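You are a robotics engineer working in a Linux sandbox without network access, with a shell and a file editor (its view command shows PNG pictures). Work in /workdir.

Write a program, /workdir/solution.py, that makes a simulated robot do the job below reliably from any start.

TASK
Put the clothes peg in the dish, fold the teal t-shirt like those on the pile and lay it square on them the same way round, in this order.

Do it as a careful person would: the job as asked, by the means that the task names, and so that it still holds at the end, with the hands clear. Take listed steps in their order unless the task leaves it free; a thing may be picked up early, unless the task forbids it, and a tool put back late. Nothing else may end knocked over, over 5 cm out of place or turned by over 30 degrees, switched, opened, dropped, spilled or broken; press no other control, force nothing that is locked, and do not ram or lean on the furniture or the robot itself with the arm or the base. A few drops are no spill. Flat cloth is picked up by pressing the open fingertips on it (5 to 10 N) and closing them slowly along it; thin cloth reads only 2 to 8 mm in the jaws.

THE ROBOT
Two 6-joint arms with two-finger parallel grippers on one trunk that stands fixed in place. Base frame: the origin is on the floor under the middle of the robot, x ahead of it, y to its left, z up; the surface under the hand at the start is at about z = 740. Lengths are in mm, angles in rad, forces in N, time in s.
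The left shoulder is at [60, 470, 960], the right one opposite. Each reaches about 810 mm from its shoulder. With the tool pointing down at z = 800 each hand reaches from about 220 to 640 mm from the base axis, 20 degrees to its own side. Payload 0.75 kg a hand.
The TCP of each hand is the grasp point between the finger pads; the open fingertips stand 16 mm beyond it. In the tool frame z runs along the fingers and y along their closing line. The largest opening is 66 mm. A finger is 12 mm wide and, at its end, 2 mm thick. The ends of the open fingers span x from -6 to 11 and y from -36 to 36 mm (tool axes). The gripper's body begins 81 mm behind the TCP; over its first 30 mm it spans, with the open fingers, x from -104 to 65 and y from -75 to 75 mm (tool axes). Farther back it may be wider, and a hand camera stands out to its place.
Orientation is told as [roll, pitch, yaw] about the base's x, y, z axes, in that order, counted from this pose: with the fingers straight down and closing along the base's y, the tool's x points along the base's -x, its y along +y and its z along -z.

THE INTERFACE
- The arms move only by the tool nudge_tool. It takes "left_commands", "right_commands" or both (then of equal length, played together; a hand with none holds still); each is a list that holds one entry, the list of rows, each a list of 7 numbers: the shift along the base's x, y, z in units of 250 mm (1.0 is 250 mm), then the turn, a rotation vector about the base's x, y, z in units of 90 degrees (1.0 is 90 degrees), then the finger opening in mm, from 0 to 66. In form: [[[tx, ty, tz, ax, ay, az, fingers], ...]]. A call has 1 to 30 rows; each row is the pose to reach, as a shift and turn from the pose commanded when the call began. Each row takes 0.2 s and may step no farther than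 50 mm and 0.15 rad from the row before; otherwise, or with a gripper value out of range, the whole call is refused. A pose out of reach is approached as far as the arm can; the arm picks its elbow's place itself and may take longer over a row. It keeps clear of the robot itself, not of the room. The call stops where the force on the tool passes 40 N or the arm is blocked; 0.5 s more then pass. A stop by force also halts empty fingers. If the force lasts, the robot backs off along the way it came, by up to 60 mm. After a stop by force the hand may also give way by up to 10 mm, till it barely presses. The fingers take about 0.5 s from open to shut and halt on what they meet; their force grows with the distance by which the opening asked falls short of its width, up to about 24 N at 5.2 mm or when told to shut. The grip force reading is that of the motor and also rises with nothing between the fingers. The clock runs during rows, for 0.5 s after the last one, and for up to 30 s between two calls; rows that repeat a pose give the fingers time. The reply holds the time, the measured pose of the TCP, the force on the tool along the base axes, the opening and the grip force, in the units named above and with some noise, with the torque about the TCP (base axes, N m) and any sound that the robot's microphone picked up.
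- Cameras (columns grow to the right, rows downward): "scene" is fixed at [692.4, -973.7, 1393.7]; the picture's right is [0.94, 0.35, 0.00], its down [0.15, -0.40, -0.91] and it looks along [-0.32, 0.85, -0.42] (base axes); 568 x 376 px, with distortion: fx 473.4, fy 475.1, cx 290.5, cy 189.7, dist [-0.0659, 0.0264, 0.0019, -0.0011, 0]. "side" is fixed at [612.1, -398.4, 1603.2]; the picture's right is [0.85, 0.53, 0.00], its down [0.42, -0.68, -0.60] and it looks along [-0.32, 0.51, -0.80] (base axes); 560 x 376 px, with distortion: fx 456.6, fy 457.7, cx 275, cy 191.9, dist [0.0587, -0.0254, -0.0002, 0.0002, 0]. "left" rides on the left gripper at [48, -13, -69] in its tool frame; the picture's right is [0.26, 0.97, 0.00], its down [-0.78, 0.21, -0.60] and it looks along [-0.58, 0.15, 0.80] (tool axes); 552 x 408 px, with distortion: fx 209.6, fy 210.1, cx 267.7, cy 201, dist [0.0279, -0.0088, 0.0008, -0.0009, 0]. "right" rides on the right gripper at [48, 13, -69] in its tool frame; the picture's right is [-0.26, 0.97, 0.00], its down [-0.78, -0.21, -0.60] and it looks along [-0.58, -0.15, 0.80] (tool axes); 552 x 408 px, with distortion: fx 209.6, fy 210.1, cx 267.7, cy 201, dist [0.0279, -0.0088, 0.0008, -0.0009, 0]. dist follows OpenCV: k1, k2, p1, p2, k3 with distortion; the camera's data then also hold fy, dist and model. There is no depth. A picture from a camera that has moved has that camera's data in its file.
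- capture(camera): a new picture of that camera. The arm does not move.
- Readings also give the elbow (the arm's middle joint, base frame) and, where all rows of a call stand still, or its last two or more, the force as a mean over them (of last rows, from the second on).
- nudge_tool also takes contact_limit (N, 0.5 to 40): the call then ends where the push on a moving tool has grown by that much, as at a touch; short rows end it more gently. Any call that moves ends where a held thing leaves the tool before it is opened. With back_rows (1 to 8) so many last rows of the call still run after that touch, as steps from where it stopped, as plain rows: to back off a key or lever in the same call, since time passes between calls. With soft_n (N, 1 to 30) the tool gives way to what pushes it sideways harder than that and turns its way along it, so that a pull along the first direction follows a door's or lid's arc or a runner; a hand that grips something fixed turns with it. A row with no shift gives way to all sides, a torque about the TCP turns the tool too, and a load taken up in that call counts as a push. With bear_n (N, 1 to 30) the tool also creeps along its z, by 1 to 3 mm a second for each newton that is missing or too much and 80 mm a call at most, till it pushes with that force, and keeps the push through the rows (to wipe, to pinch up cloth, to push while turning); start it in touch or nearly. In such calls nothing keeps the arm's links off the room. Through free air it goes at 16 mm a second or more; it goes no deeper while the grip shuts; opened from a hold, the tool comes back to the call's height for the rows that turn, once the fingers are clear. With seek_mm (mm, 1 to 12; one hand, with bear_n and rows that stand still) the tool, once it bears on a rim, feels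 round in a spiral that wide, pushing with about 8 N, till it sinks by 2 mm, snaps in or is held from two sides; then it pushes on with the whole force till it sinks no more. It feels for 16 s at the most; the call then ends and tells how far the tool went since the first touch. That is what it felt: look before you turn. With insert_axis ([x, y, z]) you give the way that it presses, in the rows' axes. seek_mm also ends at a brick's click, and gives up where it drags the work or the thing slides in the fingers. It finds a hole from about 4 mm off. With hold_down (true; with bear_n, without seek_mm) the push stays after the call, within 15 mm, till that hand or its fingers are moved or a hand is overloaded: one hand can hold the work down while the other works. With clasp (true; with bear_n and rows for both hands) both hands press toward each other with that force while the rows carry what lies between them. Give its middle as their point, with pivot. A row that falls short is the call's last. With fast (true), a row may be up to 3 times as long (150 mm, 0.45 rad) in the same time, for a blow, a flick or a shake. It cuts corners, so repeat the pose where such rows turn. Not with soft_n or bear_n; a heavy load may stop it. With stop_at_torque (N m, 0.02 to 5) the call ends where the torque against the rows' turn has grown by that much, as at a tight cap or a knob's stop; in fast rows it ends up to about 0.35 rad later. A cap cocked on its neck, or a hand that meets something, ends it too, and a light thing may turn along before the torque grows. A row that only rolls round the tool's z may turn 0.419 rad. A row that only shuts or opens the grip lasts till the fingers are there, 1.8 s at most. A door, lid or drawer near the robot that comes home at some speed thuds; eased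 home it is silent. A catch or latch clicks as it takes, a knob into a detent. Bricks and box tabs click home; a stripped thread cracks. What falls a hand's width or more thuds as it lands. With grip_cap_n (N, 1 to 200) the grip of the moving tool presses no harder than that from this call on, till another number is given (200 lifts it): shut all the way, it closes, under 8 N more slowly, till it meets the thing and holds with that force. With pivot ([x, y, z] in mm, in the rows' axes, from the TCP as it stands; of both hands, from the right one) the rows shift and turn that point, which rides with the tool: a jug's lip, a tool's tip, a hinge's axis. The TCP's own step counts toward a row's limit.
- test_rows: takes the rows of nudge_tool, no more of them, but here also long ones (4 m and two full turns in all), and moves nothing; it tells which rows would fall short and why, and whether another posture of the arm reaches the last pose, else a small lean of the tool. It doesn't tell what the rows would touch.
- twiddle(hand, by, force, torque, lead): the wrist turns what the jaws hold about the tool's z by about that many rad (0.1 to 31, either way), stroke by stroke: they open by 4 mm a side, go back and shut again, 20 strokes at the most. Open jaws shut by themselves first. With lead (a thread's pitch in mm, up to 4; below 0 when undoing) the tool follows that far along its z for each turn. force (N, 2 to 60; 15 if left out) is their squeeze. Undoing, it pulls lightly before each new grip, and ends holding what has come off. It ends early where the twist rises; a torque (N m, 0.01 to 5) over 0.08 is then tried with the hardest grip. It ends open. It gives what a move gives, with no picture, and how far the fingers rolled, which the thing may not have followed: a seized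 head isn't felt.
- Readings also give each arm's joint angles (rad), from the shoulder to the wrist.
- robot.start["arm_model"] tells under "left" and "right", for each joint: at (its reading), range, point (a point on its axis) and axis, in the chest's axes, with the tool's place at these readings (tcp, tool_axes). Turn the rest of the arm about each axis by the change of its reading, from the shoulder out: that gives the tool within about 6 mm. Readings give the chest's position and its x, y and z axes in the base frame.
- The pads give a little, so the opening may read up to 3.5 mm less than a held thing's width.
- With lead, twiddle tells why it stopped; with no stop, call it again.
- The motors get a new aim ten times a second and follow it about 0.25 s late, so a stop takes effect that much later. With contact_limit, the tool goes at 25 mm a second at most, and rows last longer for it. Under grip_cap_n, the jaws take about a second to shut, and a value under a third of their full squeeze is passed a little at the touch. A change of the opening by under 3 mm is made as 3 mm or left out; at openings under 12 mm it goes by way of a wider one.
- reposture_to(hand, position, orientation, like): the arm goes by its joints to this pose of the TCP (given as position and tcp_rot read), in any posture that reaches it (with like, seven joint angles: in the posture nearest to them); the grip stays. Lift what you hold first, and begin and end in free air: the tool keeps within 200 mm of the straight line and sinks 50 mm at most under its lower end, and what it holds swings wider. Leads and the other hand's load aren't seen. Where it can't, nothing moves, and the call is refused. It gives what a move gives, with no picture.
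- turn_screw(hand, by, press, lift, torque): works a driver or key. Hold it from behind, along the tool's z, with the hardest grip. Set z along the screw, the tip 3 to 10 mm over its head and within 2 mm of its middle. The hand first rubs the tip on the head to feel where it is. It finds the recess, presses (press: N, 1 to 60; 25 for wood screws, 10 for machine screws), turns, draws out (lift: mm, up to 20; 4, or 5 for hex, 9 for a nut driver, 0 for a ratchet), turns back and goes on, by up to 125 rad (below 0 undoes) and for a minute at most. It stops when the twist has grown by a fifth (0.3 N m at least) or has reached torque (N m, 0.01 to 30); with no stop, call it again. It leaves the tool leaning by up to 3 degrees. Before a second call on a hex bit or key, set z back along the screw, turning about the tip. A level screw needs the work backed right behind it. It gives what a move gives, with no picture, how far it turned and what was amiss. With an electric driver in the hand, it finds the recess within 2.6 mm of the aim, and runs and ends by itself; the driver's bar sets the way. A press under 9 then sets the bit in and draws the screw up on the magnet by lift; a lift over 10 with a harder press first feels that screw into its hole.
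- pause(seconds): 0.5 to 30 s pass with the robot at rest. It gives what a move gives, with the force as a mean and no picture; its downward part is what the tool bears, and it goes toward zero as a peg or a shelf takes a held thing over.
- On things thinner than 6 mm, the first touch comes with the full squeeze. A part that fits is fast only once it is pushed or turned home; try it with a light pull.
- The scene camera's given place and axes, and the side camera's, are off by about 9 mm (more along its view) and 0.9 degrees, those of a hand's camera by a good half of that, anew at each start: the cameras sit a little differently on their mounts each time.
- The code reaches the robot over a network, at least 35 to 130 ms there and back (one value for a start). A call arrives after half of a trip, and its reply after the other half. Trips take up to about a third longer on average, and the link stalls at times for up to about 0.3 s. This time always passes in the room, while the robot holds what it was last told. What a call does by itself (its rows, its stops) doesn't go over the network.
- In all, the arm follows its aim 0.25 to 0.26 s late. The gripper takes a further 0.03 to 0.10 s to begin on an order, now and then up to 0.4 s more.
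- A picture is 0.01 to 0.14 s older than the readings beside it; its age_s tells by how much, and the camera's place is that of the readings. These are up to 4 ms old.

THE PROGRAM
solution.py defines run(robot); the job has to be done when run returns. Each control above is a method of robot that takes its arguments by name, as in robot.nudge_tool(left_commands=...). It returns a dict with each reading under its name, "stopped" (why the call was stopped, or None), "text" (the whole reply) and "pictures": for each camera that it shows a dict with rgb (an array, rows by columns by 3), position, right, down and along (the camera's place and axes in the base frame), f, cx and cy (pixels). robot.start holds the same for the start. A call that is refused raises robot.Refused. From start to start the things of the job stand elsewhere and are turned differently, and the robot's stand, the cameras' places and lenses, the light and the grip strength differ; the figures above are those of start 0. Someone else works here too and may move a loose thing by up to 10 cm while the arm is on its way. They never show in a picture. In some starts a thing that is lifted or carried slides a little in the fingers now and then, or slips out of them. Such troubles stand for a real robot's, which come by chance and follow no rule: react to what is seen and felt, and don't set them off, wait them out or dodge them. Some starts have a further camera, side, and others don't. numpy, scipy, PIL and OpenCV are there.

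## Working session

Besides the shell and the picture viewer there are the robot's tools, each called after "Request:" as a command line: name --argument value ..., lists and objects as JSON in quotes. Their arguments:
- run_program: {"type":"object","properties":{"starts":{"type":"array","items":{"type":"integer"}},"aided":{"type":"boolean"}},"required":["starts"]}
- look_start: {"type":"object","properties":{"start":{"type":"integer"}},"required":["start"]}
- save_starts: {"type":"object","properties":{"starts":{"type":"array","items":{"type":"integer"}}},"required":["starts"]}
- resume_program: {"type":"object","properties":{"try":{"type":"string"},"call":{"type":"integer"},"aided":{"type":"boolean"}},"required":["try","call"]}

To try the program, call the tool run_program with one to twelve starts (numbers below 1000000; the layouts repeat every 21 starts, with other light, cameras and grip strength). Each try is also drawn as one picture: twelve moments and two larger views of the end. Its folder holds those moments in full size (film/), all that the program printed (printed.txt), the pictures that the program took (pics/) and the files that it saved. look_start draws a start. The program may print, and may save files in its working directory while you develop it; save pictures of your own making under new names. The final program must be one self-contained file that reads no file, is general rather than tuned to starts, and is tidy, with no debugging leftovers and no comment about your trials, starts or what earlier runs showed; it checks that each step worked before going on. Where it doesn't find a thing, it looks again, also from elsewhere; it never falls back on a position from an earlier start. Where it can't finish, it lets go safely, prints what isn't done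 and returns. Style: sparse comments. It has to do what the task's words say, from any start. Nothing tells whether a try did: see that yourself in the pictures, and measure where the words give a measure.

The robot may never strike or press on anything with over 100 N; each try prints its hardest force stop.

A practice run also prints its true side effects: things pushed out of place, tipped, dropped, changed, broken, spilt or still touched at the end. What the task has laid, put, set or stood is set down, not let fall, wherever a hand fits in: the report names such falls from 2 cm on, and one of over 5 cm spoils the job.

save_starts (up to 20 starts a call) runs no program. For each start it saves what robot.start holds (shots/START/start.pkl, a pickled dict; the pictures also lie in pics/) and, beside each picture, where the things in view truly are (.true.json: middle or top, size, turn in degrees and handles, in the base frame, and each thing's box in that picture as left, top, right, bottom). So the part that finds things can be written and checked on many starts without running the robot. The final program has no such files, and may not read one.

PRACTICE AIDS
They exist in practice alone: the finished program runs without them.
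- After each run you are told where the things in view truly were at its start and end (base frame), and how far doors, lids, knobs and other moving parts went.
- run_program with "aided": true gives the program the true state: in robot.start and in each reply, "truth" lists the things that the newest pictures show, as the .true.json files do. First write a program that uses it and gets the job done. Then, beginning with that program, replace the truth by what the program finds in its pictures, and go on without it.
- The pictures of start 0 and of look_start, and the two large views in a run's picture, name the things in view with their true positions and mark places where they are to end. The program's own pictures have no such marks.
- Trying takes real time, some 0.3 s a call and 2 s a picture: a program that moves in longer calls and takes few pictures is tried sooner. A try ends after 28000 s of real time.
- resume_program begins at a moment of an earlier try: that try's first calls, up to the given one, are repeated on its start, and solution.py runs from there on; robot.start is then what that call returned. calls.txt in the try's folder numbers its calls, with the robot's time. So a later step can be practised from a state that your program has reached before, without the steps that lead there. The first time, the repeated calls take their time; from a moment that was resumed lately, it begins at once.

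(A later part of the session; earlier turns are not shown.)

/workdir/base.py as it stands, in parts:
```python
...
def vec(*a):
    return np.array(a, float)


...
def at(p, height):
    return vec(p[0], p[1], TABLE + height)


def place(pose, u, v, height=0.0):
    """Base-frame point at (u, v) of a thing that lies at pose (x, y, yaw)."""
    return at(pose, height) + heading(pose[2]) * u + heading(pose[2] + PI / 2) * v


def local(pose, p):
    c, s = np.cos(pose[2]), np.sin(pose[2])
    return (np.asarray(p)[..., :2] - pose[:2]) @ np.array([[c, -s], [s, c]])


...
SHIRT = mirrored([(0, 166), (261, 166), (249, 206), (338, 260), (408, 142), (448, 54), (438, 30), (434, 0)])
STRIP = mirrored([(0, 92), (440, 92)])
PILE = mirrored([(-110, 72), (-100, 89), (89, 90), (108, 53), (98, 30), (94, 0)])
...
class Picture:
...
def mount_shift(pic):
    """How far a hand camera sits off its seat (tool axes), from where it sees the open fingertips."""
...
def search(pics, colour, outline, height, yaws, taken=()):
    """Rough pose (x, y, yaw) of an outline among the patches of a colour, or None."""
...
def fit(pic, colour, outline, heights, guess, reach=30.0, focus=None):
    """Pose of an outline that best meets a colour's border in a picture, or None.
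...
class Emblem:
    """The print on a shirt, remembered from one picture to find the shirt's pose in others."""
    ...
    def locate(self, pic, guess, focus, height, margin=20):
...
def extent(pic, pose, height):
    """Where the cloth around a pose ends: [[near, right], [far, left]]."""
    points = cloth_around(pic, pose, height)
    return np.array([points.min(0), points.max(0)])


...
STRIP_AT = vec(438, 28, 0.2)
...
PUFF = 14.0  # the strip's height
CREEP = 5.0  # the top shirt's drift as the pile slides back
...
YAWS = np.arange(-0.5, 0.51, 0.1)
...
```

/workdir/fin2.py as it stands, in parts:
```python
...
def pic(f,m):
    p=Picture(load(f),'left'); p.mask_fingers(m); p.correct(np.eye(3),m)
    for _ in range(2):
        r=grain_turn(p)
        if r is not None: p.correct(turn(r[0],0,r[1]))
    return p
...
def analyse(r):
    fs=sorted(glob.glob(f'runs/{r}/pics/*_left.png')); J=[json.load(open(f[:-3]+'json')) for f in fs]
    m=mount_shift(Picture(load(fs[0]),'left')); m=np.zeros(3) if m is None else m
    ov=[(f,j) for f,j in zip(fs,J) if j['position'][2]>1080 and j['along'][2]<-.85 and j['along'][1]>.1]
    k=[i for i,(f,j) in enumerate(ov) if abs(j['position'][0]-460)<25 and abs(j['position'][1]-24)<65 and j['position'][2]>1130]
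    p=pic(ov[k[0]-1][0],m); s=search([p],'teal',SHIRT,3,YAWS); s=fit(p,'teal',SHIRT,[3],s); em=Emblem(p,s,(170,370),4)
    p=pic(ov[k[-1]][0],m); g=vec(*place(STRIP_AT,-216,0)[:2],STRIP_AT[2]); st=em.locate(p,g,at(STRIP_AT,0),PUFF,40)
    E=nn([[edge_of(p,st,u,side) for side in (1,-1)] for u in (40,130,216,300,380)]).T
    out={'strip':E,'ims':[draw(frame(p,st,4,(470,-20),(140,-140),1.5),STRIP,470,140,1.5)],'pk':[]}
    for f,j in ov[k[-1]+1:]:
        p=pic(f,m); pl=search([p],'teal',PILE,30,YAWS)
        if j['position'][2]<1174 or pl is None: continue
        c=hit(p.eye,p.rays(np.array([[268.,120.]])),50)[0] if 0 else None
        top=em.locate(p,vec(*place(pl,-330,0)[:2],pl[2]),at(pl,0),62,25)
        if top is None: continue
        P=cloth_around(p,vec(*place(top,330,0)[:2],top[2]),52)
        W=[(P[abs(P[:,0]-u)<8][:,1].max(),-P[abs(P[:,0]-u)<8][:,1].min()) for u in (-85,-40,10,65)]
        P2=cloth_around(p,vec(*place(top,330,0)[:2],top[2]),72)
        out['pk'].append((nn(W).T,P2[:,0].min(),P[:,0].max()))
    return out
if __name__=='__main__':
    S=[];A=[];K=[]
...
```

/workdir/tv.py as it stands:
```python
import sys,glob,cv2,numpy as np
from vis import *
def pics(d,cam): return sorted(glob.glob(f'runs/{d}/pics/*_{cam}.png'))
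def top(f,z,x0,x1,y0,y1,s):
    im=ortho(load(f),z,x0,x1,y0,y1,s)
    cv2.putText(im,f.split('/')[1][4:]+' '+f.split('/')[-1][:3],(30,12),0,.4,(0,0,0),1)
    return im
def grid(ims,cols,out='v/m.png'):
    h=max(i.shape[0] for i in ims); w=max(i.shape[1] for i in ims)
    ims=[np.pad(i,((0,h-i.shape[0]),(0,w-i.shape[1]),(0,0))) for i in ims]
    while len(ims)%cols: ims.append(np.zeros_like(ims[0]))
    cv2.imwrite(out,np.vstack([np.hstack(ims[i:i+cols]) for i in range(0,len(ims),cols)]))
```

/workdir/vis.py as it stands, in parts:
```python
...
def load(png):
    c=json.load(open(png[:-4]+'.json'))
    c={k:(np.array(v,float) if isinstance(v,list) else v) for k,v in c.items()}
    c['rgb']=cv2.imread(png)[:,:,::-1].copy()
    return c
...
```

```bash
cd /workdir && ls -t *.py | head -60 | tr '\n' ' '; echo; cat c_arm.py
```

```text
final_v48.py solution.py base.py c_job.py exp15.py fin2.py fin.py final_v43.py c_arm.py exp14.py st10.py final_v38.py c_vis.py lint.py exp13.py c_vis2.py t12.py exp12.py look5.py look3.py st9.py look4.py exp11.py st8.py look2.py pg15.py pg14.py exp10.py pg13.py pg12.py pg11.py pg10.py pg9.py pg8.py st7.py exp9.py st6.py exp8.py st5.py pg7.py dev.py pg6.py pg5.py pg4.py pg3.py pg2.py pg.py look1.py t11.py t10.py t9.py t8.py t7.py t6.py t5.py st4.py st3.py st2.py st1.py c_geo.py 


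# -------------------------------------------------------------------- arms

class Trouble(Exception):
    pass


def tool(yaw, lean=0.0):
    """Tool axes with the fingers leaning toward the heading yaw and closing across it."""
    return turn(0, 0, yaw) @ turn(0, -lean, 0) @ DOWN


def yaw_of(R):
    return np.arctan2(-R[0, 1], R[1, 1])


def other(hand):
    return HANDS[hand == "left"]


def from_shoulder(hand, p):
    return np.asarray(p) - (60, 470 * SIDE[hand], 960)


def bearing(hand, p):
    d = from_shoulder(hand, p)
    return np.arctan2(d[1], d[0])


def lean_and_yaw(hand, p, R):
    """R as a tilt and a yaw; the yaw is counted so that the wrist never turns through its stop."""
    axis = np.cross((0, 0, -1), R[:, 2])
    tilt = axis / np.sinc(np.arccos(np.clip(-R[2, 2], -1, 1)) / PI)
    yaw = rotvec(turn(-tilt) @ R @ DOWN)[2]
    return *tilt, bearing(hand, p) + wrap(yaw - bearing(hand, p))


def wrist_of(hand, tip, R):
    return from_shoulder(hand, tip - R @ (TIP + (0, 0, 200)))


def slack(hand, tip, R):
    """How far the wrist stays inside the arm's reach."""
    w = wrist_of(hand, tip, R)
    r = np.hypot(w[0], w[1])
    low = 300 - np.hypot(r - 302.4, w[2] - 46.3) if w[2] < 90 and r > 302 else np.inf
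    return min(600 - np.linalg.norm(w), low)


def within_reach(hand, tip, R):
    """R, leaned away from the shoulder as far as the reach asks."""
    if slack(hand, tip, R) >= 11:
        return R
    axis = unit(np.cross(R[:, 2], from_shoulder(hand, tip)))
    for angle in np.arange(0, 1.6, 0.005):
        if not slack(hand, tip, turn(axis * angle) @ R) < min(11, slack(hand, tip, turn(axis * (angle + 0.05)) @ R)):
            break
    return turn(axis * angle) @ R


def level_grip(hand, p, yaw, lean=0.0):
    """Tool axes near (yaw, lean) that reach p with both fingertips on the table."""
    options = [(d, a) for d in np.arange(-1.52, 1.53, 0.04) for a in np.arange(-0.66, 0.67, 0.02)]
    for d, a in sorted(options, key=lambda o: 2 * o[0] ** 2 + (o[1] - lean) ** 2):
        if slack(hand, at(p, -8), tool(yaw + d, a)) >= 16:
            return tool(yaw + d, a)
    raise Trouble(f"the {hand} hand cannot reach [{p[0]:.0f}, {p[1]:.0f}]")


def rows_needed(start, end):
    (a, A, _), (b, B, _) = start, end
    return int(max(np.linalg.norm(rotvec(B @ A.T)) / 0.147, np.linalg.norm(b - B @ TIP - a + A @ TIP) / 49)) + 1


def between(start, end, f):
    (a, A, ga), (b, B, gb) = start, end
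    return a + (b - a) * f, turn(rotvec(B @ A.T) * f) @ A, ga + (gb - ga) * f


class Skew:
    """How a hand is turned from its reading: offsets of its joints and its camera, fitted to the table's grain."""

    def __init__(self, hand):
        self.hand, self.offsets, self.seen = hand, np.zeros(7), np.zeros((0, 8))

    def levers(self, tip, R):
        w, up = wrist_of(self.hand, tip, R), vec(0, 0, 1)
        pitch = unit(np.cross(up, w))
        forearm = turn(pitch * np.arccos(min(np.linalg.norm(w) / 606, 1))) @ unit(w)
        axes = [up, pitch, forearm, unit(np.cross(forearm, R[:, 2])), R[:, 2], R[:, 0], R[:, 1]]
        return np.array(axes).T * np.radians([0.5, 0.8, 2.2, 1.6, 1.8, 0.6, 0.6])

    def of_camera(self, tip, R):
        return self.levers(tip, R) @ self.offsets

    def of_fingers(self, tip, R):
        return turn(self.levers(tip, R)[:, :5] @ self.offsets[:5])

    def undone(self, tip, R):
        """The axes to ask for so that the fingers truly stand as R."""
        return self.of_fingers(tip, self.of_fingers(tip, R).T @ R).T @ R

    def learn(self, tip, R, about_x_and_z):
        self.seen = np.vstack([self.seen, np.c_[self.levers(tip, R)[::2], about_x_and_z]])
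        A, y, weight = self.seen[:, :7], self.seen[:, 7], 1
        for _ in range(5):
            self.offsets = np.linalg.solve((A.T * weight) @ A + 0.005 ** 2 * np.eye(7), (A.T * weight) @ y)
            weight = 1 / (1 + ((A @ self.offsets - y) / 0.01) ** 2)


class Arms:
    """Both arms, moved by their fingertips. A pose is (tip, axes, opening); None keeps a part as it is."""

    def __init__(self, robot):
        self.robot, self.last = robot, robot.start
        self.skew = {h: Skew(h) for h in HANDS}
        self.mount = {h: None for h in HANDS}
        self.floor = {h: 0.0 for h in HANDS}
        self.command = {h: self.reading(h) for h in HANDS}
        self.opening = {h: OPEN if self.gap(h) > 8 else 0.0 for h in HANDS}

    def reading(self, hand):
        R = Rotation.from_euler("xyz", self.last[hand + "_tcp_rot"]).as_matrix() @ DOWN
        return vec(*self.last[hand + "_position"]), R

    def tip(self, hand):
        tcp, R = self.reading(hand)
        return tcp + R @ TIP

    def aim(self, hand):
        tcp, R = self.command[hand]
        return tcp + R @ TIP

    def axes(self, hand):
        R = self.command[hand][1]
        return self.skew[hand].of_fingers(self.aim(hand), R) @ R

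    def gap(self, hand):
        return self.last[hand + "_finger_gap"]

    def row(self, hand, tip, R, opening):
        tcp, axes = self.command[hand]
        return np.r_[(tip - R @ TIP - tcp) / 250, rotvec(R @ axes.T) / (PI / 2), opening].tolist()

    def tilt_needed(self, hand, p, R, opening):
        """How far a hand must tip away from the robot's stand to come down at p."""
        if p[0] > 280:
            return 0.0
        for tilt in np.arange(0, 0.65, 0.1):
            asked = self.skew[hand].undone(at(p, 0), turn(0, tilt, 0) @ R)
            rows = [self.row(hand, at(p, height) - (4, 0, 0), asked, opening) for height in (75, -10)]
            reply = self.robot.test_rows(**{hand + "_commands": [rows]})
            dev.N[0] += 1; dev.note("test", tilt, reply["text"])  # dev
            if "robot's body" not in reply["text"]:
                return tilt
        raise Trouble(f"the robot's stand is in the way at [{p[0]:.0f}, {p[1]:.0f}]")

    def play(self, paths, **options):
        """Runs rows of poses; False if the robot ended them early."""
        count = max(map(len, paths.values()))
        for first in range(0, count, 30):
            commands, ends = {}, {}
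            for hand, path in paths.items():
                poses = (path + path[-1:] * count)[first:min(first + 30, count)]
                rows = [self.row(hand, *pose) for pose in poses]
                ends[hand] = [(tip - R @ TIP, R) for tip, R, _ in poses]
                commands[hand + "_commands"] = [rows]
            self.last = self.robot.nudge_tool(**commands, **options)
            short = re.findall(r"(left|right) hand out of reach.*?row (\d+).*?short by ([\d.]+) mm", self.last["text"])
            last_row = min([int(row) for _, row, _ in short] + [len(rows)]) - 1
            for hand in paths:
                self.command[hand] = self.reading(hand) if self.last["stopped"] else ends[hand][last_row]
                self.opening[hand] = commands[hand + "_commands"][0][last_row][-1]
            for hand, _, miss in short:
                (tcp, R), asked = self.reading(hand), self.command[hand][0]
                away = tcp + (0, 0, 8) - asked
                self.command[hand] = asked + away * min(1, float(miss) / np.linalg.norm(away)), R
            dev.log(self, paths)  # dev
            if short or self.last["stopped"]:
                return False
        return True

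    def move(self, ways, step=45.0, **options):
        """Straight lines through each hand's poses, in step with each other."""
        paths = {h: [(self.aim(h), self.command[h][1], self.opening[h])] for h in ways}
        here = {h: paths[h][0] for h in ways}
        for poses in zip(*ways.values()):
            there = {}
            for h, (p, R, g) in zip(ways, poses):
                p = here[h][0] if p is None else p
                there[h] = p, here[h][1] if R is None else self.skew[h].undone(p, R), here[h][2] if g is None else g
            ends = {h: [np.r_[p, g, lean_and_yaw(h, p, R)] for p, R, g in (here[h], there[h])] for h in ways}
            n = int(max(max(np.linalg.norm(b[:3] - a[:3]) / step, np.linalg.norm(b[4:] - a[4:]) / 0.14)
                        for a, b in ends.values())) + 1
            for f in np.arange(1, n + 1) / n:
                row = {h: a + (b - a) * f for h, (a, b) in ends.items()}
                row = {h: (q[:3], within_reach(h, q[:3], turn(q[4:7]) @ tool(q[7])), q[3]) for h, q in row.items()}
                parts = max(rows_needed(paths[h][-1], row[h]) for h in ways)
                for h in ways:
                    paths[h] += [between(paths[h][-1], row[h], k / parts) for k in range(1, parts + 1)]
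            here = there
        return self.play({h: paths[h][1:] for h in ways}, **options)

    def shift(self, shifts, opening=None):
        return self.move({h: [(self.aim(h) + d, None, opening)] for h, d in shifts.items()})

    def go(self, hand, *poses, step=45.0, **options):
        return self.move({hand: list(poses)}, step, **options)

    def follow(self, ways, step=25.0):
        """Like move, but halts at each pose to make up for how far the soft joints hang below their aim."""
        for poses in zip(*ways.values()):
            sag = {h: (0, 0, np.clip(self.aim(h)[2] - self.tip(h)[2], -4, 20)) for h in ways}
            self.move({h: [(p + sag[h], R, g)] for h, (p, R, g) in zip(ways, poses)}, step)
            if self.last["stopped"]:
                return

    def press(self, heights, force, **options):
        """Lowers the fingertips onto surfaces at about these heights till they bear on them."""
        drops = {h: self.tip(h)[2] - TABLE - height + 2 for h, height in heights.items()}
        for _ in range(4):
            self.move({h: [(self.aim(h) - (0, 0, d), None, None)] for h, d in drops.items()}, 15, **options)
            push = {h: self.last[h + "_ft_force"][2] for h in drops}
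            drops = {h: force + 3 - f for h, f in push.items()
                     if f < force and self.aim(h)[2] > TABLE + heights[h] - 24}
            if not drops:
                break

    def picture(self, data, hand):
        pic = Picture(data, hand)
        if self.gap(hand) > 63:
            if self.mount[hand] is None:
                self.mount[hand] = mount_shift(pic)
            pic.mask_fingers(np.zeros(3) if self.mount[hand] is None else self.mount[hand])
        skew, pose = self.skew[hand], (pic.pivot, pic.tool)
        expected = skew.of_camera(*pose)
        pic.correct(turn(expected), np.zeros(3) if self.mount[hand] is None else self.mount[hand])
        rest = grain_turn(pic)
        if rest is not None:
            skew.learn(*pose, expected[::2] + rest)
            pic.correct(turn(skew.of_camera(*pose) - expected))
        dev.note("look", hand, rest if rest is None else np.degrees(rest), np.degrees(skew.of_camera(*pose)), self.mount[hand])  # dev
        return pic

    def look(self, hand):
        reply = self.robot.capture(camera=hand)
        pic = self.picture(reply["pictures"][hand], hand)
        dev.seen(reply, pic)  # dev
        return pic

    def overview(self, hand, p, yaw, lean, distance, ahead=0.3):
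        """A picture of p from above, with the fingers out of the way."""
        R = tool(yaw, lean)
        tip = p + R @ (TIP - camera_mount(hand)[0] - distance * unit(vec(-ahead, 0.05 * SIDE[hand], 1)))
        self.rise(hand, 170)
        self.go(hand, (tip, R, OPEN))
        return self.look(hand)

    def rise(self, hand, height):
        if self.aim(hand)[2] < TABLE + height - 20:
            self.go(hand, (at(self.aim(hand), height), None, None))

    def park(self, hand):
        if SIDE[hand] * self.aim(hand)[1] < 290 or self.aim(hand)[2] < TABLE + 170:
            self.rise(hand, 130)
            self.go(hand, (vec(330, 330 * SIDE[hand], TABLE + 240), tool(0), OPEN))

    def pinch(self, grips, height, width):
        """Pinches up cloth at (point, axes) for each hand; gives where the fingertips touched it."""
        self.move({h: [(at(p, height + z), R, width) for z in (55, 15)] for h, (p, R) in grips.items()}, 25)
        self.press({h: height for h in grips}, 9)
        touched = {h: at(self.tip(h), 0) for h in grips}
        self.floor.update({h: np.clip(self.tip(h)[2] - TABLE - height, -5, 5) for h in grips})
        closing = [*np.arange(width - 5, 2, -5), 0, 0, 0]
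        if not self.play({h: [(self.aim(h) - (0, 0, 1.5 + 0.7 * (i % 2)), self.command[h][1], g)
                              for i, g in enumerate(closing)] for h in grips}):
            self.shift({h: (0, 0, -5) for h in grips}, 0)
        self.move({h: [(at(self.aim(h), height + 42), None, 0)] for h in grips}, 25)
        return touched

    def smooth(self, hands, height, width):
        """Presses a pinch of cloth back down and spreads it out again."""
        self.press({h: height for h in hands}, 6)
        self.move({h: [(None, None, g) for g in np.linspace(12, width, 8)] for h in hands})
        self.shift({h: (0, 0, 70) for h in hands})

    def holds(self, hand):
        return self.opening[hand] < 8 and self.gap(hand) > 1.5

    def let_go(self, hands, opening=30.0, lift=70.0):
        self.move({h: [(self.aim(h) + (0, 0, z), None, opening) for z in (1, 2, 3, lift)] for h in hands}, 25)
```

```bash
cd /workdir && python3 - <<'E'
import cv2,glob,numpy as np
rows=[]
for k,ns in ((30019,(82,141,143,160)),(30024,(81,141,143,162))):
    rows.append(np.hstack([cv2.resize(cv2.imread(f'runs/049_start{k}/pics/{n:03d}_left.png')[20:330,100:450],None,fx=1.35,fy=1.35,interpolation=cv2.INTER_CUBIC) for n in ns]))
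cv2.imwrite('v/m.png',np.vstack(rows))
E
cat build.py; cat exp15.py
```

```text
import sys,re
src=''.join(open(f).read() for f in ('c_geo.py','c_vis.py','c_vis2.py','c_arm.py','c_job.py'))
if len(sys.argv)>1:
    src=''.join(l for l in src.splitlines(True) if not l.rstrip().endswith('# dev'))
    assert 'dev.' not in src
else:
    src=src.replace('import cv2\n','import sys; sys.path.insert(0,"/workdir"); import dev  # dev\nimport cv2\n',1)
open('solution.py','w').write(src); compile(src,'s','exec'); print(len(src.splitlines()),'lines')

def run(robot):
    job = Job(robot); dev.restore(job, 'laid', '042', Emblem)
    arms = job.arms; arms.last = robot.pause(seconds=0.5)
    pose = job.bare[0]
    dev.corners(job, 'laid')
    for v in (55, -55, 0):
        R = tool(pose[2])
        arms.go("left", (place(pose, -92, v, 140), R, 50), (place(pose, -92, v, 90), R, 50))
        arms.press({"left": 48}, 10)
        robot.pause(seconds=1); dev.N[0] += 1
        arms.shift({"left": (0, 0, 90)})
        dev.corners(job, 'patted')
    arms.park("left"); dev.corners(job, 'end')
```

View /workdir/v/m.png

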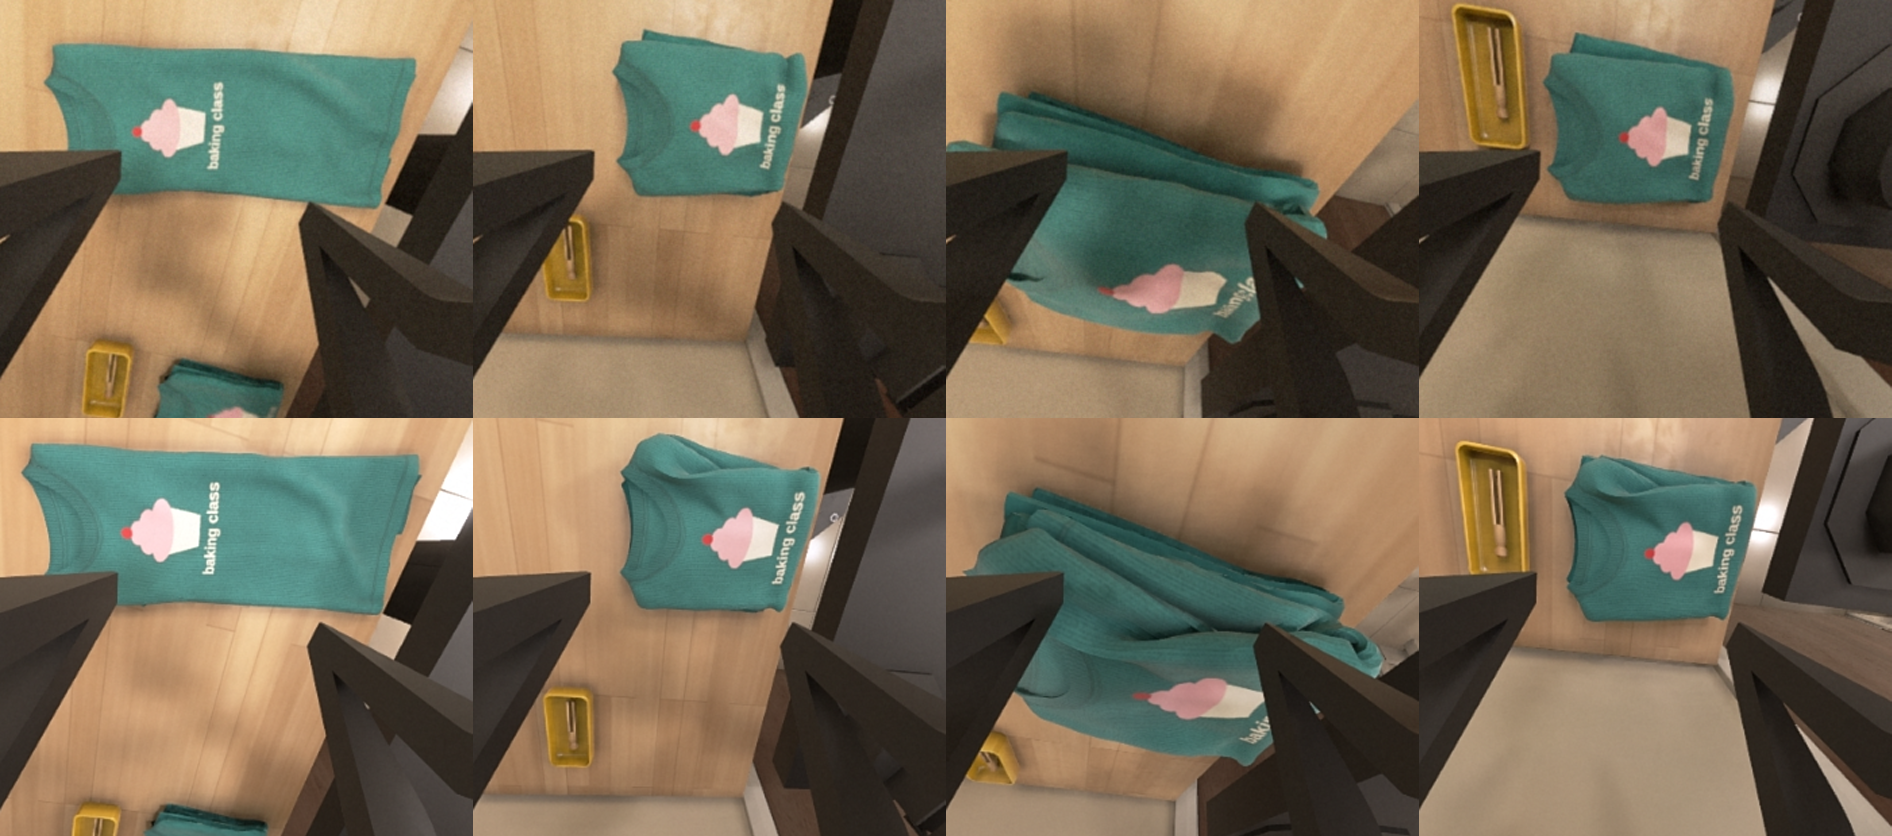

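```bash
cd /workdir && tail -3 runs/049_start30019/calls.txt; tail -3 runs/049_start30024/calls.txt; tail -3 runs/049_start30026/calls.txt; cat > solution.py <<'E'
import numpy as np
def run(robot):
    r = robot.capture(camera="scene")
    T = r.get("truth", [])
    P = sorted([t for t in T if t["name"].startswith("folded")], key=lambda t: -t["centre"][2])
    t = [t for t in T if t["name"] == "teal t-shirt"][0]
    print(t); print(P)
    a = np.radians(P[0]["yaw"] + 90); c = np.array(P[0]["centre"][:2])
    R = np.array([[np.cos(a), np.sin(a)], [-np.sin(a), np.cos(a)]])
    for k in ("corners", "own_corners"):
        print(k, [np.round(R @ (np.array(q[:2]) - c)).tolist() for q in t[k]])
    print("neck", np.round(R @ (np.array(t["neck"][:2]) - c)))
E
```

```text
130 248.5 s nudge_tool
131 250.3 s nudge_tool
132 250.3 s capture
131 252.4 s nudge_tool
132 254.1 s nudge_tool
133 254.2 s capture
135 260.0 s nudge_tool
136 261.9 s nudge_tool
137 262.0 s capture
```

Request:
resume_program --try "049_start30019" --call 132 --aided true

```text
start 30019: the program ran to its end; ended at 250 s after 1 calls; force stops 0; side effects: none; picture: runs/050_start30019/film.png
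truly, at the start (base frame, mm): clothes peg middle [293.0, -223.0, 748.0], turned -11.0 degrees; class dish top [545.0, 460.0, 745.0], turned -90.0 degrees; teal t-shirt middle [468.0, 90.0, 742.0], its own corners (two of the hem, then the upper outer ends) [[237.0, 256.0, 742.0], [237.0, -77.0, 742.0], [583.0, -163.0, 743.0], [583.0, 342.0, 743.0]], the middle of its top edge [671.0, 90.0, 742.0], 100% lying open; folded teal t-shirt middle [348.0, 486.0, 771.0], turned -89.0 degrees; napkin middle [440.0, -330.0, 755.0], its own corners [[436.0, -238.0, 741.0], [396.0, -324.0, 741.0], [434.0, -487.0, 741.0], [569.0, -301.0, 741.0]], 31% lying open; folded teal t-shirt middle [346.0, 490.0, 750.0], turned -91.0 degrees; dish middle [545.0, 460.0, 755.0], turned -90.0 degrees; flavour card middle [255.0, -410.0, 773.0], turned -90.0 degrees
truly, at the end (base frame, mm): clothes peg middle [540.0, 451.0, 753.0], turned -89.0 degrees; class dish top [544.0, 460.0, 745.0], turned -89.0 degrees; teal t-shirt middle [347.0, 497.0, 797.0], its own corners (two of the hem, then the upper outer ends) [[433.0, 520.0, 787.0], [434.0, 488.0, 786.0], [383.0, 530.0, 790.0], [423.0, 456.0, 802.0]], the middle of its top edge [462.0, 501.0, 783.0], 26% lying open; flavour card middle [255.0, -410.0, 773.0], turned -90.0 degrees; napkin middle [440.0, -330.0, 755.0], its own corners [[436.0, -238.0, 741.0], [396.0, -324.0, 741.0], [434.0, -487.0, 741.0], [569.0, -301.0, 741.0]], 31% lying open; iced petit four middle [277.0, -530.0, 764.0], turned -96.0 degrees; folded teal t-shirt middle [357.0, 485.0, 771.0], turned -92.0 degrees; folded teal t-shirt middle [357.0, 479.0, 750.0], turned -92.0 degrees; iced petit four middle [277.0, -607.0, 763.0], turned -92.0 degrees; door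 lever middle [39.0, 672.0, 1021.0], turned to -0.0 degrees (shut 0.0, open 40.0); dish middle [544.0, 460.0, 755.0], turned -89.0 degrees; sample plate middle [277.0, -645.0, 743.0], turned -90.0 degrees; iced petit four middle [277.0, -684.0, 763.0], turned -86.0 degrees
truly, parts that move: door lever turns from 0 (shut) to 40 (open) degrees: -0 at the start, -0 to -0 on the way, -0 at the end
{'name': 'teal t-shirt', 'centre': [347.0, 497.0, 797.0], 'corners': [[260.0, 412.0, 811.0], [467.0, 423.0, 791.0], [447.0, 594.0, 777.0], [249.0, 567.0, 799.0]], 'top_z': 820.0, 'own_corners': [[433.0, 520.0, 787.0], [434.0, 488.0, 786.0], [383.0, 530.0, 790.0], [423.0, 456.0, 802.0]], 'lies_open': 0.26, 'neck': [462.0, 501.0, 783.0]}
[{'name': 'folded teal t-shirt', 'centre': [357.0, 485.0, 771.0], 'size': [189.0, 229.0, 21.0], 'yaw': -92.0, 'tilt': 0, 'foot_top_z': [761.0, 782.0]}, {'name': 'folded teal t-shirt', 'centre': [357.0, 479.0, 750.0], 'size': [189.0, 229.0, 21.0], 'yaw': -92.0, 'tilt': 0, 'foot_top_z': [738.0, 762.0]}]
corners [[-94.0, -76.0], [112.0, -58.0], [86.0, 112.0], [-111.0, 78.0]]
own_corners [[75.0, 38.0], [77.0, 6.0], [24.0, 46.0], [67.0, -27.0]]
neck [104.  20.]
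```

Request:
resume_program --try "049_start30024" --call 133 --aided true

```text
start 30024: the program ran to its end; ended at 254 s after 1 calls; force stops 0; side effects: none; picture: runs/051_start30024/film.png
truly, at the start (base frame, mm): clothes peg middle [277.0, -178.0, 748.0], turned 3.0 degrees; class dish top [545.0, 560.0, 745.0], turned -90.0 degrees; teal t-shirt middle [468.0, 190.0, 742.0], its own corners (two of the hem, then the upper outer ends) [[237.0, 356.0, 742.0], [237.0, 23.0, 742.0], [583.0, -63.0, 743.0], [583.0, 442.0, 743.0]], the middle of its top edge [671.0, 190.0, 742.0], 100% lying open; folded teal t-shirt middle [354.0, 557.0, 771.0], turned -89.0 degrees; folded teal t-shirt middle [353.0, 560.0, 750.0], turned -92.0 degrees; dish middle [545.0, 560.0, 755.0], turned -90.0 degrees; napkin middle [440.0, -230.0, 755.0], its own corners [[436.0, -138.0, 741.0], [396.0, -224.0, 741.0], [434.0, -387.0, 741.0], [569.0, -201.0, 741.0]], 31% lying open; flavour card middle [255.0, -310.0, 773.0], turned -90.0 degrees
truly, at the end (base frame, mm): clothes peg middle [545.0, 555.0, 753.0], turned -90.0 degrees; class dish top [547.0, 560.0, 745.0], turned -90.0 degrees; teal t-shirt middle [330.0, 565.0, 796.0], its own corners (two of the hem, then the upper outer ends) [[429.0, 588.0, 789.0], [435.0, 538.0, 786.0], [362.0, 622.0, 792.0], [379.0, 517.0, 796.0]], the middle of its top edge [441.0, 573.0, 785.0], 26% lying open; flavour card middle [255.0, -310.0, 773.0], turned -90.0 degrees; iced petit four middle [277.0, -430.0, 764.0], turned -96.0 degrees; napkin middle [440.0, -230.0, 755.0], its own corners [[436.0, -138.0, 741.0], [396.0, -224.0, 741.0], [434.0, -387.0, 741.0], [569.0, -201.0, 741.0]], 31%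 lying open; iced petit four middle [277.0, -507.0, 763.0], turned -92.0 degrees; folded teal t-shirt middle [349.0, 564.0, 771.0], turned -88.0 degrees; sample plate middle [277.0, -545.0, 743.0], turned -90.0 degrees; iced petit four middle [277.0, -584.0, 763.0], turned -86.0 degrees; folded teal t-shirt middle [356.0, 560.0, 750.0], turned -89.0 degrees; dish middle [547.0, 560.0, 755.0], turned -90.0 degrees; door lever middle [39.0, 772.0, 1021.0], turned to -0.0 degrees (shut 0.0, open 40.0); iced petit four middle [277.0, -661.0, 763.0], turned -87.0 degrees
truly, parts that move: door lever turns from 0 (shut) to 40 (open) degrees: -0 at the start, -0 to -0 on the way, -0 at the end
{'name': 'teal t-shirt', 'centre': [330.0, 565.0, 796.0], 'corners': [[243.0, 483.0, 812.0], [440.0, 495.0, 801.0], [425.0, 670.0, 781.0], [241.0, 641.0, 814.0]], 'top_z': 827.0, 'own_corners': [[429.0, 588.0, 789.0], [435.0, 538.0, 786.0], [362.0, 622.0, 792.0], [379.0, 517.0, 796.0]], 'lies_open': 0.26, 'neck': [441.0, 573.0, 785.0]}
[{'name': 'folded teal t-shirt', 'centre': [349.0, 564.0, 771.0], 'size': [189.0, 229.0, 21.0], 'yaw': -88.0, 'tilt': 0, 'foot_top_z': [761.0, 782.0]}, {'name': 'folded teal t-shirt', 'centre': [356.0, 560.0, 750.0], 'size': [189.0, 229.0, 21.0], 'yaw': -89.0, 'tilt': 0, 'foot_top_z': [738.0, 762.0]}]
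corners [[-109.0, -77.0], [89.0, -72.0], [80.0, 103.0], [-105.0, 81.0]]
own_corners [[81.0, 21.0], [85.0, -29.0], [15.0, 58.0], [28.0, -48.0]]
neck [92.  6.]
```

Request:
resume_program --try "049_start30026" --call 137 --aided true

```text
start 30026: the program ran to its end; ended at 262 s after 1 calls; force stops 0; side effects: none; picture: runs/052_start30026/film.png
truly, at the start (base frame, mm): clothes peg middle [385.0, -154.0, 748.0], turned -93.0 degrees; class dish top [545.0, 460.0, 745.0], turned -90.0 degrees; teal t-shirt middle [468.0, 90.0, 742.0], its own corners (two of the hem, then the upper outer ends) [[237.0, 256.0, 742.0], [237.0, -77.0, 742.0], [583.0, -163.0, 743.0], [583.0, 342.0, 743.0]], the middle of its top edge [671.0, 90.0, 742.0], 100% lying open; folded teal t-shirt middle [351.0, 416.0, 771.0], turned -89.0 degrees; folded teal t-shirt middle [349.0, 420.0, 750.0], turned -92.0 degrees; napkin middle [440.0, -330.0, 755.0], its own corners [[436.0, -238.0, 741.0], [396.0, -324.0, 741.0], [434.0, -487.0, 741.0], [569.0, -301.0, 741.0]], 31% lying open; dish middle [545.0, 460.0, 755.0], turned -90.0 degrees; flavour card middle [255.0, -410.0, 773.0], turned -90.0 degrees
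truly, at the end (base frame, mm): clothes peg middle [546.0, 451.0, 753.0], turned -90.0 degrees; class dish top [550.0, 459.0, 745.0], turned -90.0 degrees; teal t-shirt middle [331.0, 413.0, 795.0], its own corners (two of the hem, then the upper outer ends) [[423.0, 466.0, 787.0], [409.0, 357.0, 786.0], [380.0, 394.0, 786.0], [402.0, 384.0, 797.0]], the middle of its top edge [452.0, 424.0, 783.0], 29% lying open; flavour card middle [255.0, -410.0, 773.0], turned -90.0 degrees; napkin middle [440.0, -330.0, 755.0], its own corners [[436.0, -238.0, 741.0], [396.0, -324.0, 741.0], [434.0, -487.0, 741.0], [569.0, -301.0, 741.0]], 31% lying open; iced petit four middle [277.0, -530.0, 764.0], turned -96.0 degrees; folded teal t-shirt middle [346.0, 413.0, 771.0], turned -88.0 degrees; folded teal t-shirt middle [351.0, 409.0, 750.0], turned -89.0 degrees; iced petit four middle [277.0, -607.0, 763.0], turned -92.0 degrees; dish middle [550.0, 459.0, 755.0], turned -90.0 degrees; sample plate middle [277.0, -645.0, 743.0], turned -90.0 degrees; door lever middle [39.0, 672.0, 1021.0], turned to -0.0 degrees (shut 0.0, open 40.0); iced petit four middle [277.0, -684.0, 763.0], turned -86.0 degrees
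truly, parts that move: door lever turns from 0 (shut) to 40 (open) degrees: -0 at the start, -0 to -0 on the way, -0 at the end
{'name': 'teal t-shirt', 'centre': [331.0, 413.0, 795.0], 'corners': [[243.0, 328.0, 813.0], [448.0, 335.0, 789.0], [443.0, 513.0, 789.0], [236.0, 496.0, 791.0]], 'top_z': 825.0, 'own_corners': [[423.0, 466.0, 787.0], [409.0, 357.0, 786.0], [380.0, 394.0, 786.0], [402.0, 384.0, 797.0]], 'lies_open': 0.29, 'neck': [452.0, 424.0, 783.0]}
[{'name': 'folded teal t-shirt', 'centre': [346.0, 413.0, 771.0], 'size': [189.0, 229.0, 21.0], 'yaw': -88.0, 'tilt': 0, 'foot_top_z': [761.0, 782.0]}, {'name': 'folded teal t-shirt', 'centre': [351.0, 409.0, 750.0], 'size': [189.0, 229.0, 21.0], 'yaw': -89.0, 'tilt': 0, 'foot_top_z': [738.0, 762.0]}]
corners [[-106.0, -81.0], [99.0, -82.0], [100.0, 97.0], [-107.0, 87.0]]
own_corners [[79.0, 50.0], [61.0, -58.0], [33.0, -20.0], [55.0, -31.0]]
neck [106.   7.]
```

```bash
cd /workdir && cp final_v48.py solution.py; for r in $(ls runs | grep -E '^04[2-9]' | cut -c1-3 | sort -u); do echo $r $(ls -d runs/${r}_* | wc -l) $(stat -c %y $(ls -d runs/${r}_* | head -1)/film.png | cut -c12-19) notes:$(ls runs/${r}_*/notes.txt 2>/dev/null | wc -l); done; for f in $(grep -l 'stroke' runs/04[2-9]_*/notes.txt runs/03[5-9]_*/notes.txt 2>/dev/null); do echo "== $f"; grep -E '^ +(packet|K )|\] (stroke|pat)<' $f | awk '/\] (stroke|pat)</{if(!p)print "   ", $2; p=1; next}{p=0; print}' | cut -c1-170; done | head -150
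```

```text
042 6 00:00:00 notes:6
043 10 00:00:00 notes:0
044 11 00:00:00 notes:0
045 1 00:00:00 notes:1
046 12 00:00:00 notes:0
047 3 00:00:00 notes:3
048 12 00:00:00 notes:0
049 12 00:00:00 notes:0
== runs/042_start187/notes.txt
    packet [352,229,-0.02] [[4.8,11],0.12] 0.92 [[-22,-10],[6.0,14]] [351,232,-0.06]
    K laid [[-110,-81],[87,-100],[98,98],[-118,73]] [-15,3.7] 0.28
    stroke<square_up
    packet [352,229,-0.02] [[5.9,-6.1],-0.02] 0.93 [[-22,-28],[10,-4.0]] [351,217,-0.19]
    K patted [[78,-116],[96,88],[-109,77],[-118,-81]] [-16,-7.3] 0.29
    pat<square_up
    packet [352,229,-0.02] [[6.0,0.18],0.03] 0.93 [[-22,-12],[8.0,4.0]] [348,225,0.03]
    K patted [[90,-97],[96,89],[-111,76],[-117,-83]] [-17,-6.7] 0.28
    K end [[77,-103],[90,98],[-117,79],[-119,-80]] [-20,-1.70] 0.29
== runs/047_start3331/notes.txt
    packet [326,229,0.10] [[8.7,-11],-0.12] 0.97 [[-18,-24],[20,-2.0]] [338,220,0.02]
    K laid [[-106,-79],[90,-112],[109,83],[-93,86]] [-11,-7.1] 0.28
    stroke<square_up
    packet [326,229,0.10] [[10,1.40],-0.06] 0.96 [[-16,-18],[18,2.0]] [337,229,0.05]
    K patted [[-106,-76],[90,-107],[106,93],[-97,90]] [-10,-3.1] 0.29
    pat<square_up
    packet [326,229,0.10] [[10,3.7],-0.03] 0.96 [[-16,-12],[16,4.0]] [336,231,0.07]
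    K patted [[-107,-76],[84,-105],[105,93],[-96,90]] [-10,-2.9] 0.28
    K end [[-106,-72],[84,-103],[104,100],[-99,94]] [-11,2.1] 0.29
== runs/035_start183/notes.txt
    packet [355,230,0.02] [[9.4,5.3],0.13] 0.88 [[-18,-16],[6.0,14]] [356,233,0.12]
    K laid [[-110,-86],[100,-74],[81,107],[-111,85]] [-20,-2.7] 0.28
    stroke<square_up
    packet [355,230,0.02] [[10,-10],-0.00] 0.89 [[-24,-28],[4.0,-6.0]] [358,224,0.02]
    K patted [[-114,-90],[96,-93],[90,86],[-106,81]] [-19,-12] 0.28
    pat<square_up
    packet [355,230,0.02] [[8.0,2.1],0.01] 0.89 [[-24,-10],[2.0,4.0]] [356,232,0.03]
    K patted [[-115,-86],[94,-91],[91,87],[-108,85]] [-20,-8.6] 0.28
```

```bash
cd /workdir && python3 build.py >/dev/null && cp solution.py base.py && cp final_v48.py solution.py && cat > fin3.py <<'E'
import sys,json
from rp import *
from fin2 import pic
def analyse(r):
    fs=sorted(glob.glob(f'runs/{r}/pics/*_left.png')); J=[json.load(open(f[:-3]+'json')) for f in fs]
    m=mount_shift(Picture(load(fs[0]),'left')); m=np.zeros(3) if m is None else m
    ov=[(f,j) for f,j in zip(fs,J) if j['position'][2]>1080 and j['along'][2]<-.85 and j['along'][1]>.1]
    k=[i for i,(f,j) in enumerate(ov) if abs(j['position'][0]-460)<25 and abs(j['position'][1]-24)<65 and j['position'][2]>1130]
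    p=pic(ov[k[0]-1][0],m); s=search([p],'teal',SHIRT,3,YAWS); s=fit(p,'teal',SHIRT,[3],s); em=Emblem(p,s,(170,370),4)
    p=pic(ov[k[-1]][0],m); g=vec(*place(STRIP_AT,-216,0)[:2],STRIP_AT[2]); st=em.locate(p,g,at(STRIP_AT,0),PUFF,40)
    bare=None; out=[]
    for f,j in ov[k[-1]+1:]:
        p=pic(f,m)
        if j['position'][2]<1174:
            pl=search([p],'teal',PILE,19,YAWS,[(st,STRIP)]); pl=fit(p,'teal',PILE,[8,30],pl)
            if pl is not None: bare=pl,extent(p,pl,30)
            continue
        pose=bare[0]
        top=em.locate(p,vec(*place(pose,-330,0)[:2],pose[2]),at(pose,0),62,25)
        if top is None: continue
        ends=extent(p,pose,45); ends[0,0]=extent(p,pose,75)[0,0]; o=(ends-bare[1])*[[-1],[1]]
        out.append(f"off {local(pose,place(top,415,0))[1]+CREEP:4.0f} ang {top[2]-pose[2]:5.2f} out back {o[0,0]:3.0f} R {o[0,1]:3.0f} L {o[1,1]:3.0f}")
    return out
from multiprocessing import Pool
def one(r):
    try: return r[:3]+' '+r[9:].ljust(6)+' | '.join(analyse(r))
    except Exception as e: return r+' fail '+repr(e)
if __name__=='__main__':
    with Pool(4) as P: print(*P.map(one,sys.argv[1:]),sep='\n')
E
nproc; time python3 fin3.py $(ls runs | grep -E '^04[34689]')
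```

```text
2
Still running in the background as job /tmp/bash_jobs.1000/3282f8f687a7 (pid 15177).
```

```bash
cat /tmp/bash_jobs.1000/3282f8f687a7/stdout /tmp/bash_jobs.1000/3282f8f687a7/stderr | cut -c1-200
```

```text
2
043 273   off    6 ang  0.01 out back  10 R   6 L   2 | off   51 ang -0.09 out back  14 R -172 L  98
043 274   off    7 ang  0.04 out back   6 R   4 L  10 | off   49 ang -0.15 out back -32 R -208 L 100
043 275   off   13 ang -0.02 out back   4 R  -4 L  16
043 276   off    0 ang -0.03 out back  10 R  16 L   2 | off   10 ang  0.01 out back  12 R   8 L   8
043 277   off  -12 ang  0.01 out back   2 R  22 L  -4 | off   10 ang  0.09 out back -20 R   2 L -12 | off   49 ang -0.15 out back -12 R -196 L  78
043 278   off    4 ang  0.03 out back   6 R  14 L   6 | off   68 ang  0.15 out back  16 R -168 L 100
043 279   off    9 ang  0.06 out back   4 R  -0 L  10 | off   67 ang  0.09 out back   8 R -184 L 100
043 280   off    6 ang  0.01 out back   8 R  -2 L   0 | off   49 ang -0.15 out back   6 R -232 L 100
043 281   off   -1 ang -0.00 out back   2 R  16 L   4 | off   10 ang  0.06 out back   2 R  -0 L  16 | off    8 ang  0.06 out back   4 R   4 L  10 | off   49 ang -0.15 out back  18 R -210 L 100
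043 282   off  -18 ang -0.08 out back   2 R  18 L  -2 | off   48 ang -0.15 out back -34 R -206 L  92
044 283   off   14 ang  0.01 out back  14 R   2 L  16
044 284   off  -12 ang -0.05 out back  -2 R  26 L   4 | off    1 ang  0.01 out back  -0 R  12 L   6 | off   48 ang -0.15 out back  -0 R -200 L 100
044 285   off  -21 ang -0.11 out back   8 R  20 L  -2 | off   49 ang -0.15 out back -60 R -184 L  80
044 286   off   -9 ang -0.05 out back  10 R  28 L   2 | off   11 ang  0.04 out back  12 R   8 L  16 | off    8 ang  0.03 out back  14 R  14 L  10 | off   75 ang  0.15 out back  26 R -176 L 100
044 287   off   -3 ang -0.00 out back   6 R   2 L   2 | off   49 ang -0.15 out back  26 R -226 L 100
044 288   off   23 ang  0.15 out back   6 R  -0 L  18 | off   -4 ang  0.01 out back   8 R   2 L   0
044 289   off  -16 ang -0.02 out back  -2 R  18 L  -4 | off   49 ang -0.15 out back -38 R -218 L  94
044 290   off    8 ang  0.10 out back  -4 R  24 L  18 | off   15 ang  0.13 out back  -2 R  16 L  22 | off   13 ang  0.12 out back  -2 R  14 L  22 | off   10 ang  0.10 out back  -0 R  20 L  12 | off   
044_start291 fail IndexError('list index out of range')
044 292   off   16 ang  0.13 out back  10 R  -2 L  14 | off   -0 ang  0.06 out back   8 R  12 L   6 | off   49 ang -0.15 out back   2 R -242 L 100
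044 293   off  -10 ang -0.03 out back  16 R  22 L   2 | off    5 ang -0.00 out back  14 R   4 L  16 | off    5 ang -0.00 out back  14 R   4 L  10 | off   15 ang  0.04 out back  24 R -178 L 100
046 1003  off    2 ang -0.08 out back   8 R  14 L  22 | off    6 ang -0.06 out back   6 R   8 L  24 | off   49 ang -0.15 out back  20 R -226 L 102
046 10513 off   -0 ang -0.02 out back  10 R  24 L   4 | off   10 ang -0.02 out back -18 R   4 L  -8 | off   73 ang  0.15 out back -12 R -176 L  78
046 11717 off   -4 ang -0.02 out back  12 R  24 L   8 | off   12 ang  0.03 out back  14 R   2 L  24 | off    5 ang -0.00 out back  16 R   8 L  14 | off   40 ang  0.10 out back  18 R -196 L 102
046 12829 off   20 ang  0.15 out back  10 R   2 L  16 | off    4 ang  0.07 out back  14 R   8 L   8 | off   49 ang -0.15 out back  30 R -216 L 100
046 2117  off   -7 ang -0.02 out back  10 R  22 L   4 | off    1 ang -0.00 out back   8 R  12 L   8 | off   48 ang  0.15 out back  34 R -136 L 100
046 3331  off  -13 ang -0.05 out back  16 R  32 L  -8 | off   71 ang  0.15 out back -16 R -190 L  96
046 4459  off    1 ang  0.04 out back  10 R  -0 L   0 | off   49 ang -0.15 out back  16 R -210 L 100
046 5501  off   17 ang  0.04 out back   6 R   6 L  14 | off   -5 ang -0.06 out back   4 R  16 L   4 | off   -1 ang -0.00 out back   6 R  14 L   4 | off    6 ang -0.02 out back   6 R   4 L  12 | off   
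046 6673  off   -3 ang -0.00 out back   6 R   2 L   6 | off   49 ang -0.15 out back  22 R -218 L 100
046 7789  off   -1 ang -0.00 out back  -4 R   6 L   2 | off   49 ang -0.15 out back -16 R -212 L 100
046 8837  off   -3 ang -0.00 out back  10 R  20 L   2 | off    8 ang  0.03 out back  10 R  10 L   8 | off   37 ang  0.10 out back  20 R -140 L 100
046 9941  off   16 ang  0.03 out back   2 R  10 L  12 | off   47 ang -0.15 out back  12 R -204 L 100
048 20000 off   -2 ang  0.01 out back   6 R   2 L   2 | off   48 ang -0.15 out back  10 R -202 L 100
048 20003 off   24 ang  0.10 out back  -0 R  -0 L  18 | off   49 ang -0.15 out back -24 R -208 L  84
048_start20004 fail IndexError('list index out of range')
048 20005 off  -10 ang -0.02 out back  12 R  20 L  -2 | off   67 ang  0.09 out back -42 R -176 L  80
048 20009 off    3 ang  0.06 out back   2 R  20 L   0 | off    2 ang  0.03 out back  -0 R  12 L   2 | off   63 ang  0.15 out back   4 R -156 L 100
048 20010 off  -27 ang -0.05 out back  24 R  46 L -14 | off    8 ang  0.07 out back  14 R   8 L  14 | off   -8 ang  0.03 out back  20 R  22 L  -4 | off   49 ang -0.15 out back -22 R -188 L  98
048_start20012 fail IndexError('list index out of range')
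048 20014 off   -0 ang  0.03 out back   8 R   8 L   4 | off   49 ang -0.15 out back -14 R -196 L  98
048 20016 off   -6 ang -0.06 out back   8 R  20 L  -2 | off   -2 ang -0.05 out back   8 R  12 L   0
048_start20018 fail IndexError('list index out of range')
048 20020 off    6 ang  0.06 out back   6 R  12 L  -6 | off   49 ang -0.15 out back   8 R -226 L  96
048 20026 off   -4 ang -0.03 out back  10 R  18 L   4 | off   10 ang  0.01 out back -18 R   4 L -16 | off   75 ang  0.15 out back -32 R -170 L  72
049 30009 off    0 ang  0.01 out back  10 R  12 L   0 | off   75 ang  0.15 out back  14 R -170 L  98
049 30011 off    6 ang  0.07 out back   6 R   2 L   8
049 30013 off    4 ang  0.03 out back  -0 R  14 L   4 | off    8 ang  0.06 out back   2 R   8 L   8 | off   48 ang -0.15 out back  10 R -186 L 100
049 30015 off    0 ang  0.01 out back   2 R   6 L   4 | off   44 ang -0.12 out back  -4 R -190 L 100
049 30018 off  -12 ang -0.03 out back  12 R  10 L  -2 | off   49 ang -0.15 out back   6 R -198 L  98
049 30019 off   17 ang  0.10 out back  -4 R  -0 L  10
049 30021 off   -2 ang  0.01 out back   6 R  14 L  -6 | off   51 ang -0.03 out back -24 R -176 L  98
049 30023 off  -17 ang -0.06 out back   6 R  12 L   0 | off   49 ang -0.15 out back  -4 R -256 L  86
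049 30024 off    8 ang  0.09 out back   8 R   8 L   0
049 30025 off   12 ang  0.06 out back   2 R  -2 L   8 | off   49 ang -0.15 out back  -0 R -226 L 100
049 30026 off   11 ang  0.15 out back   2 R  24 L   8 | off    6 ang  0.09 out back -20 R  -0 L -10 | off   41 ang  0.06 out back -10 R -158 L  86
049 30028 off   -1 ang  0.04 out back  10 R  10 L  10

real	16m3.268s
user	29m11.307s
sys	1m44.703s
```

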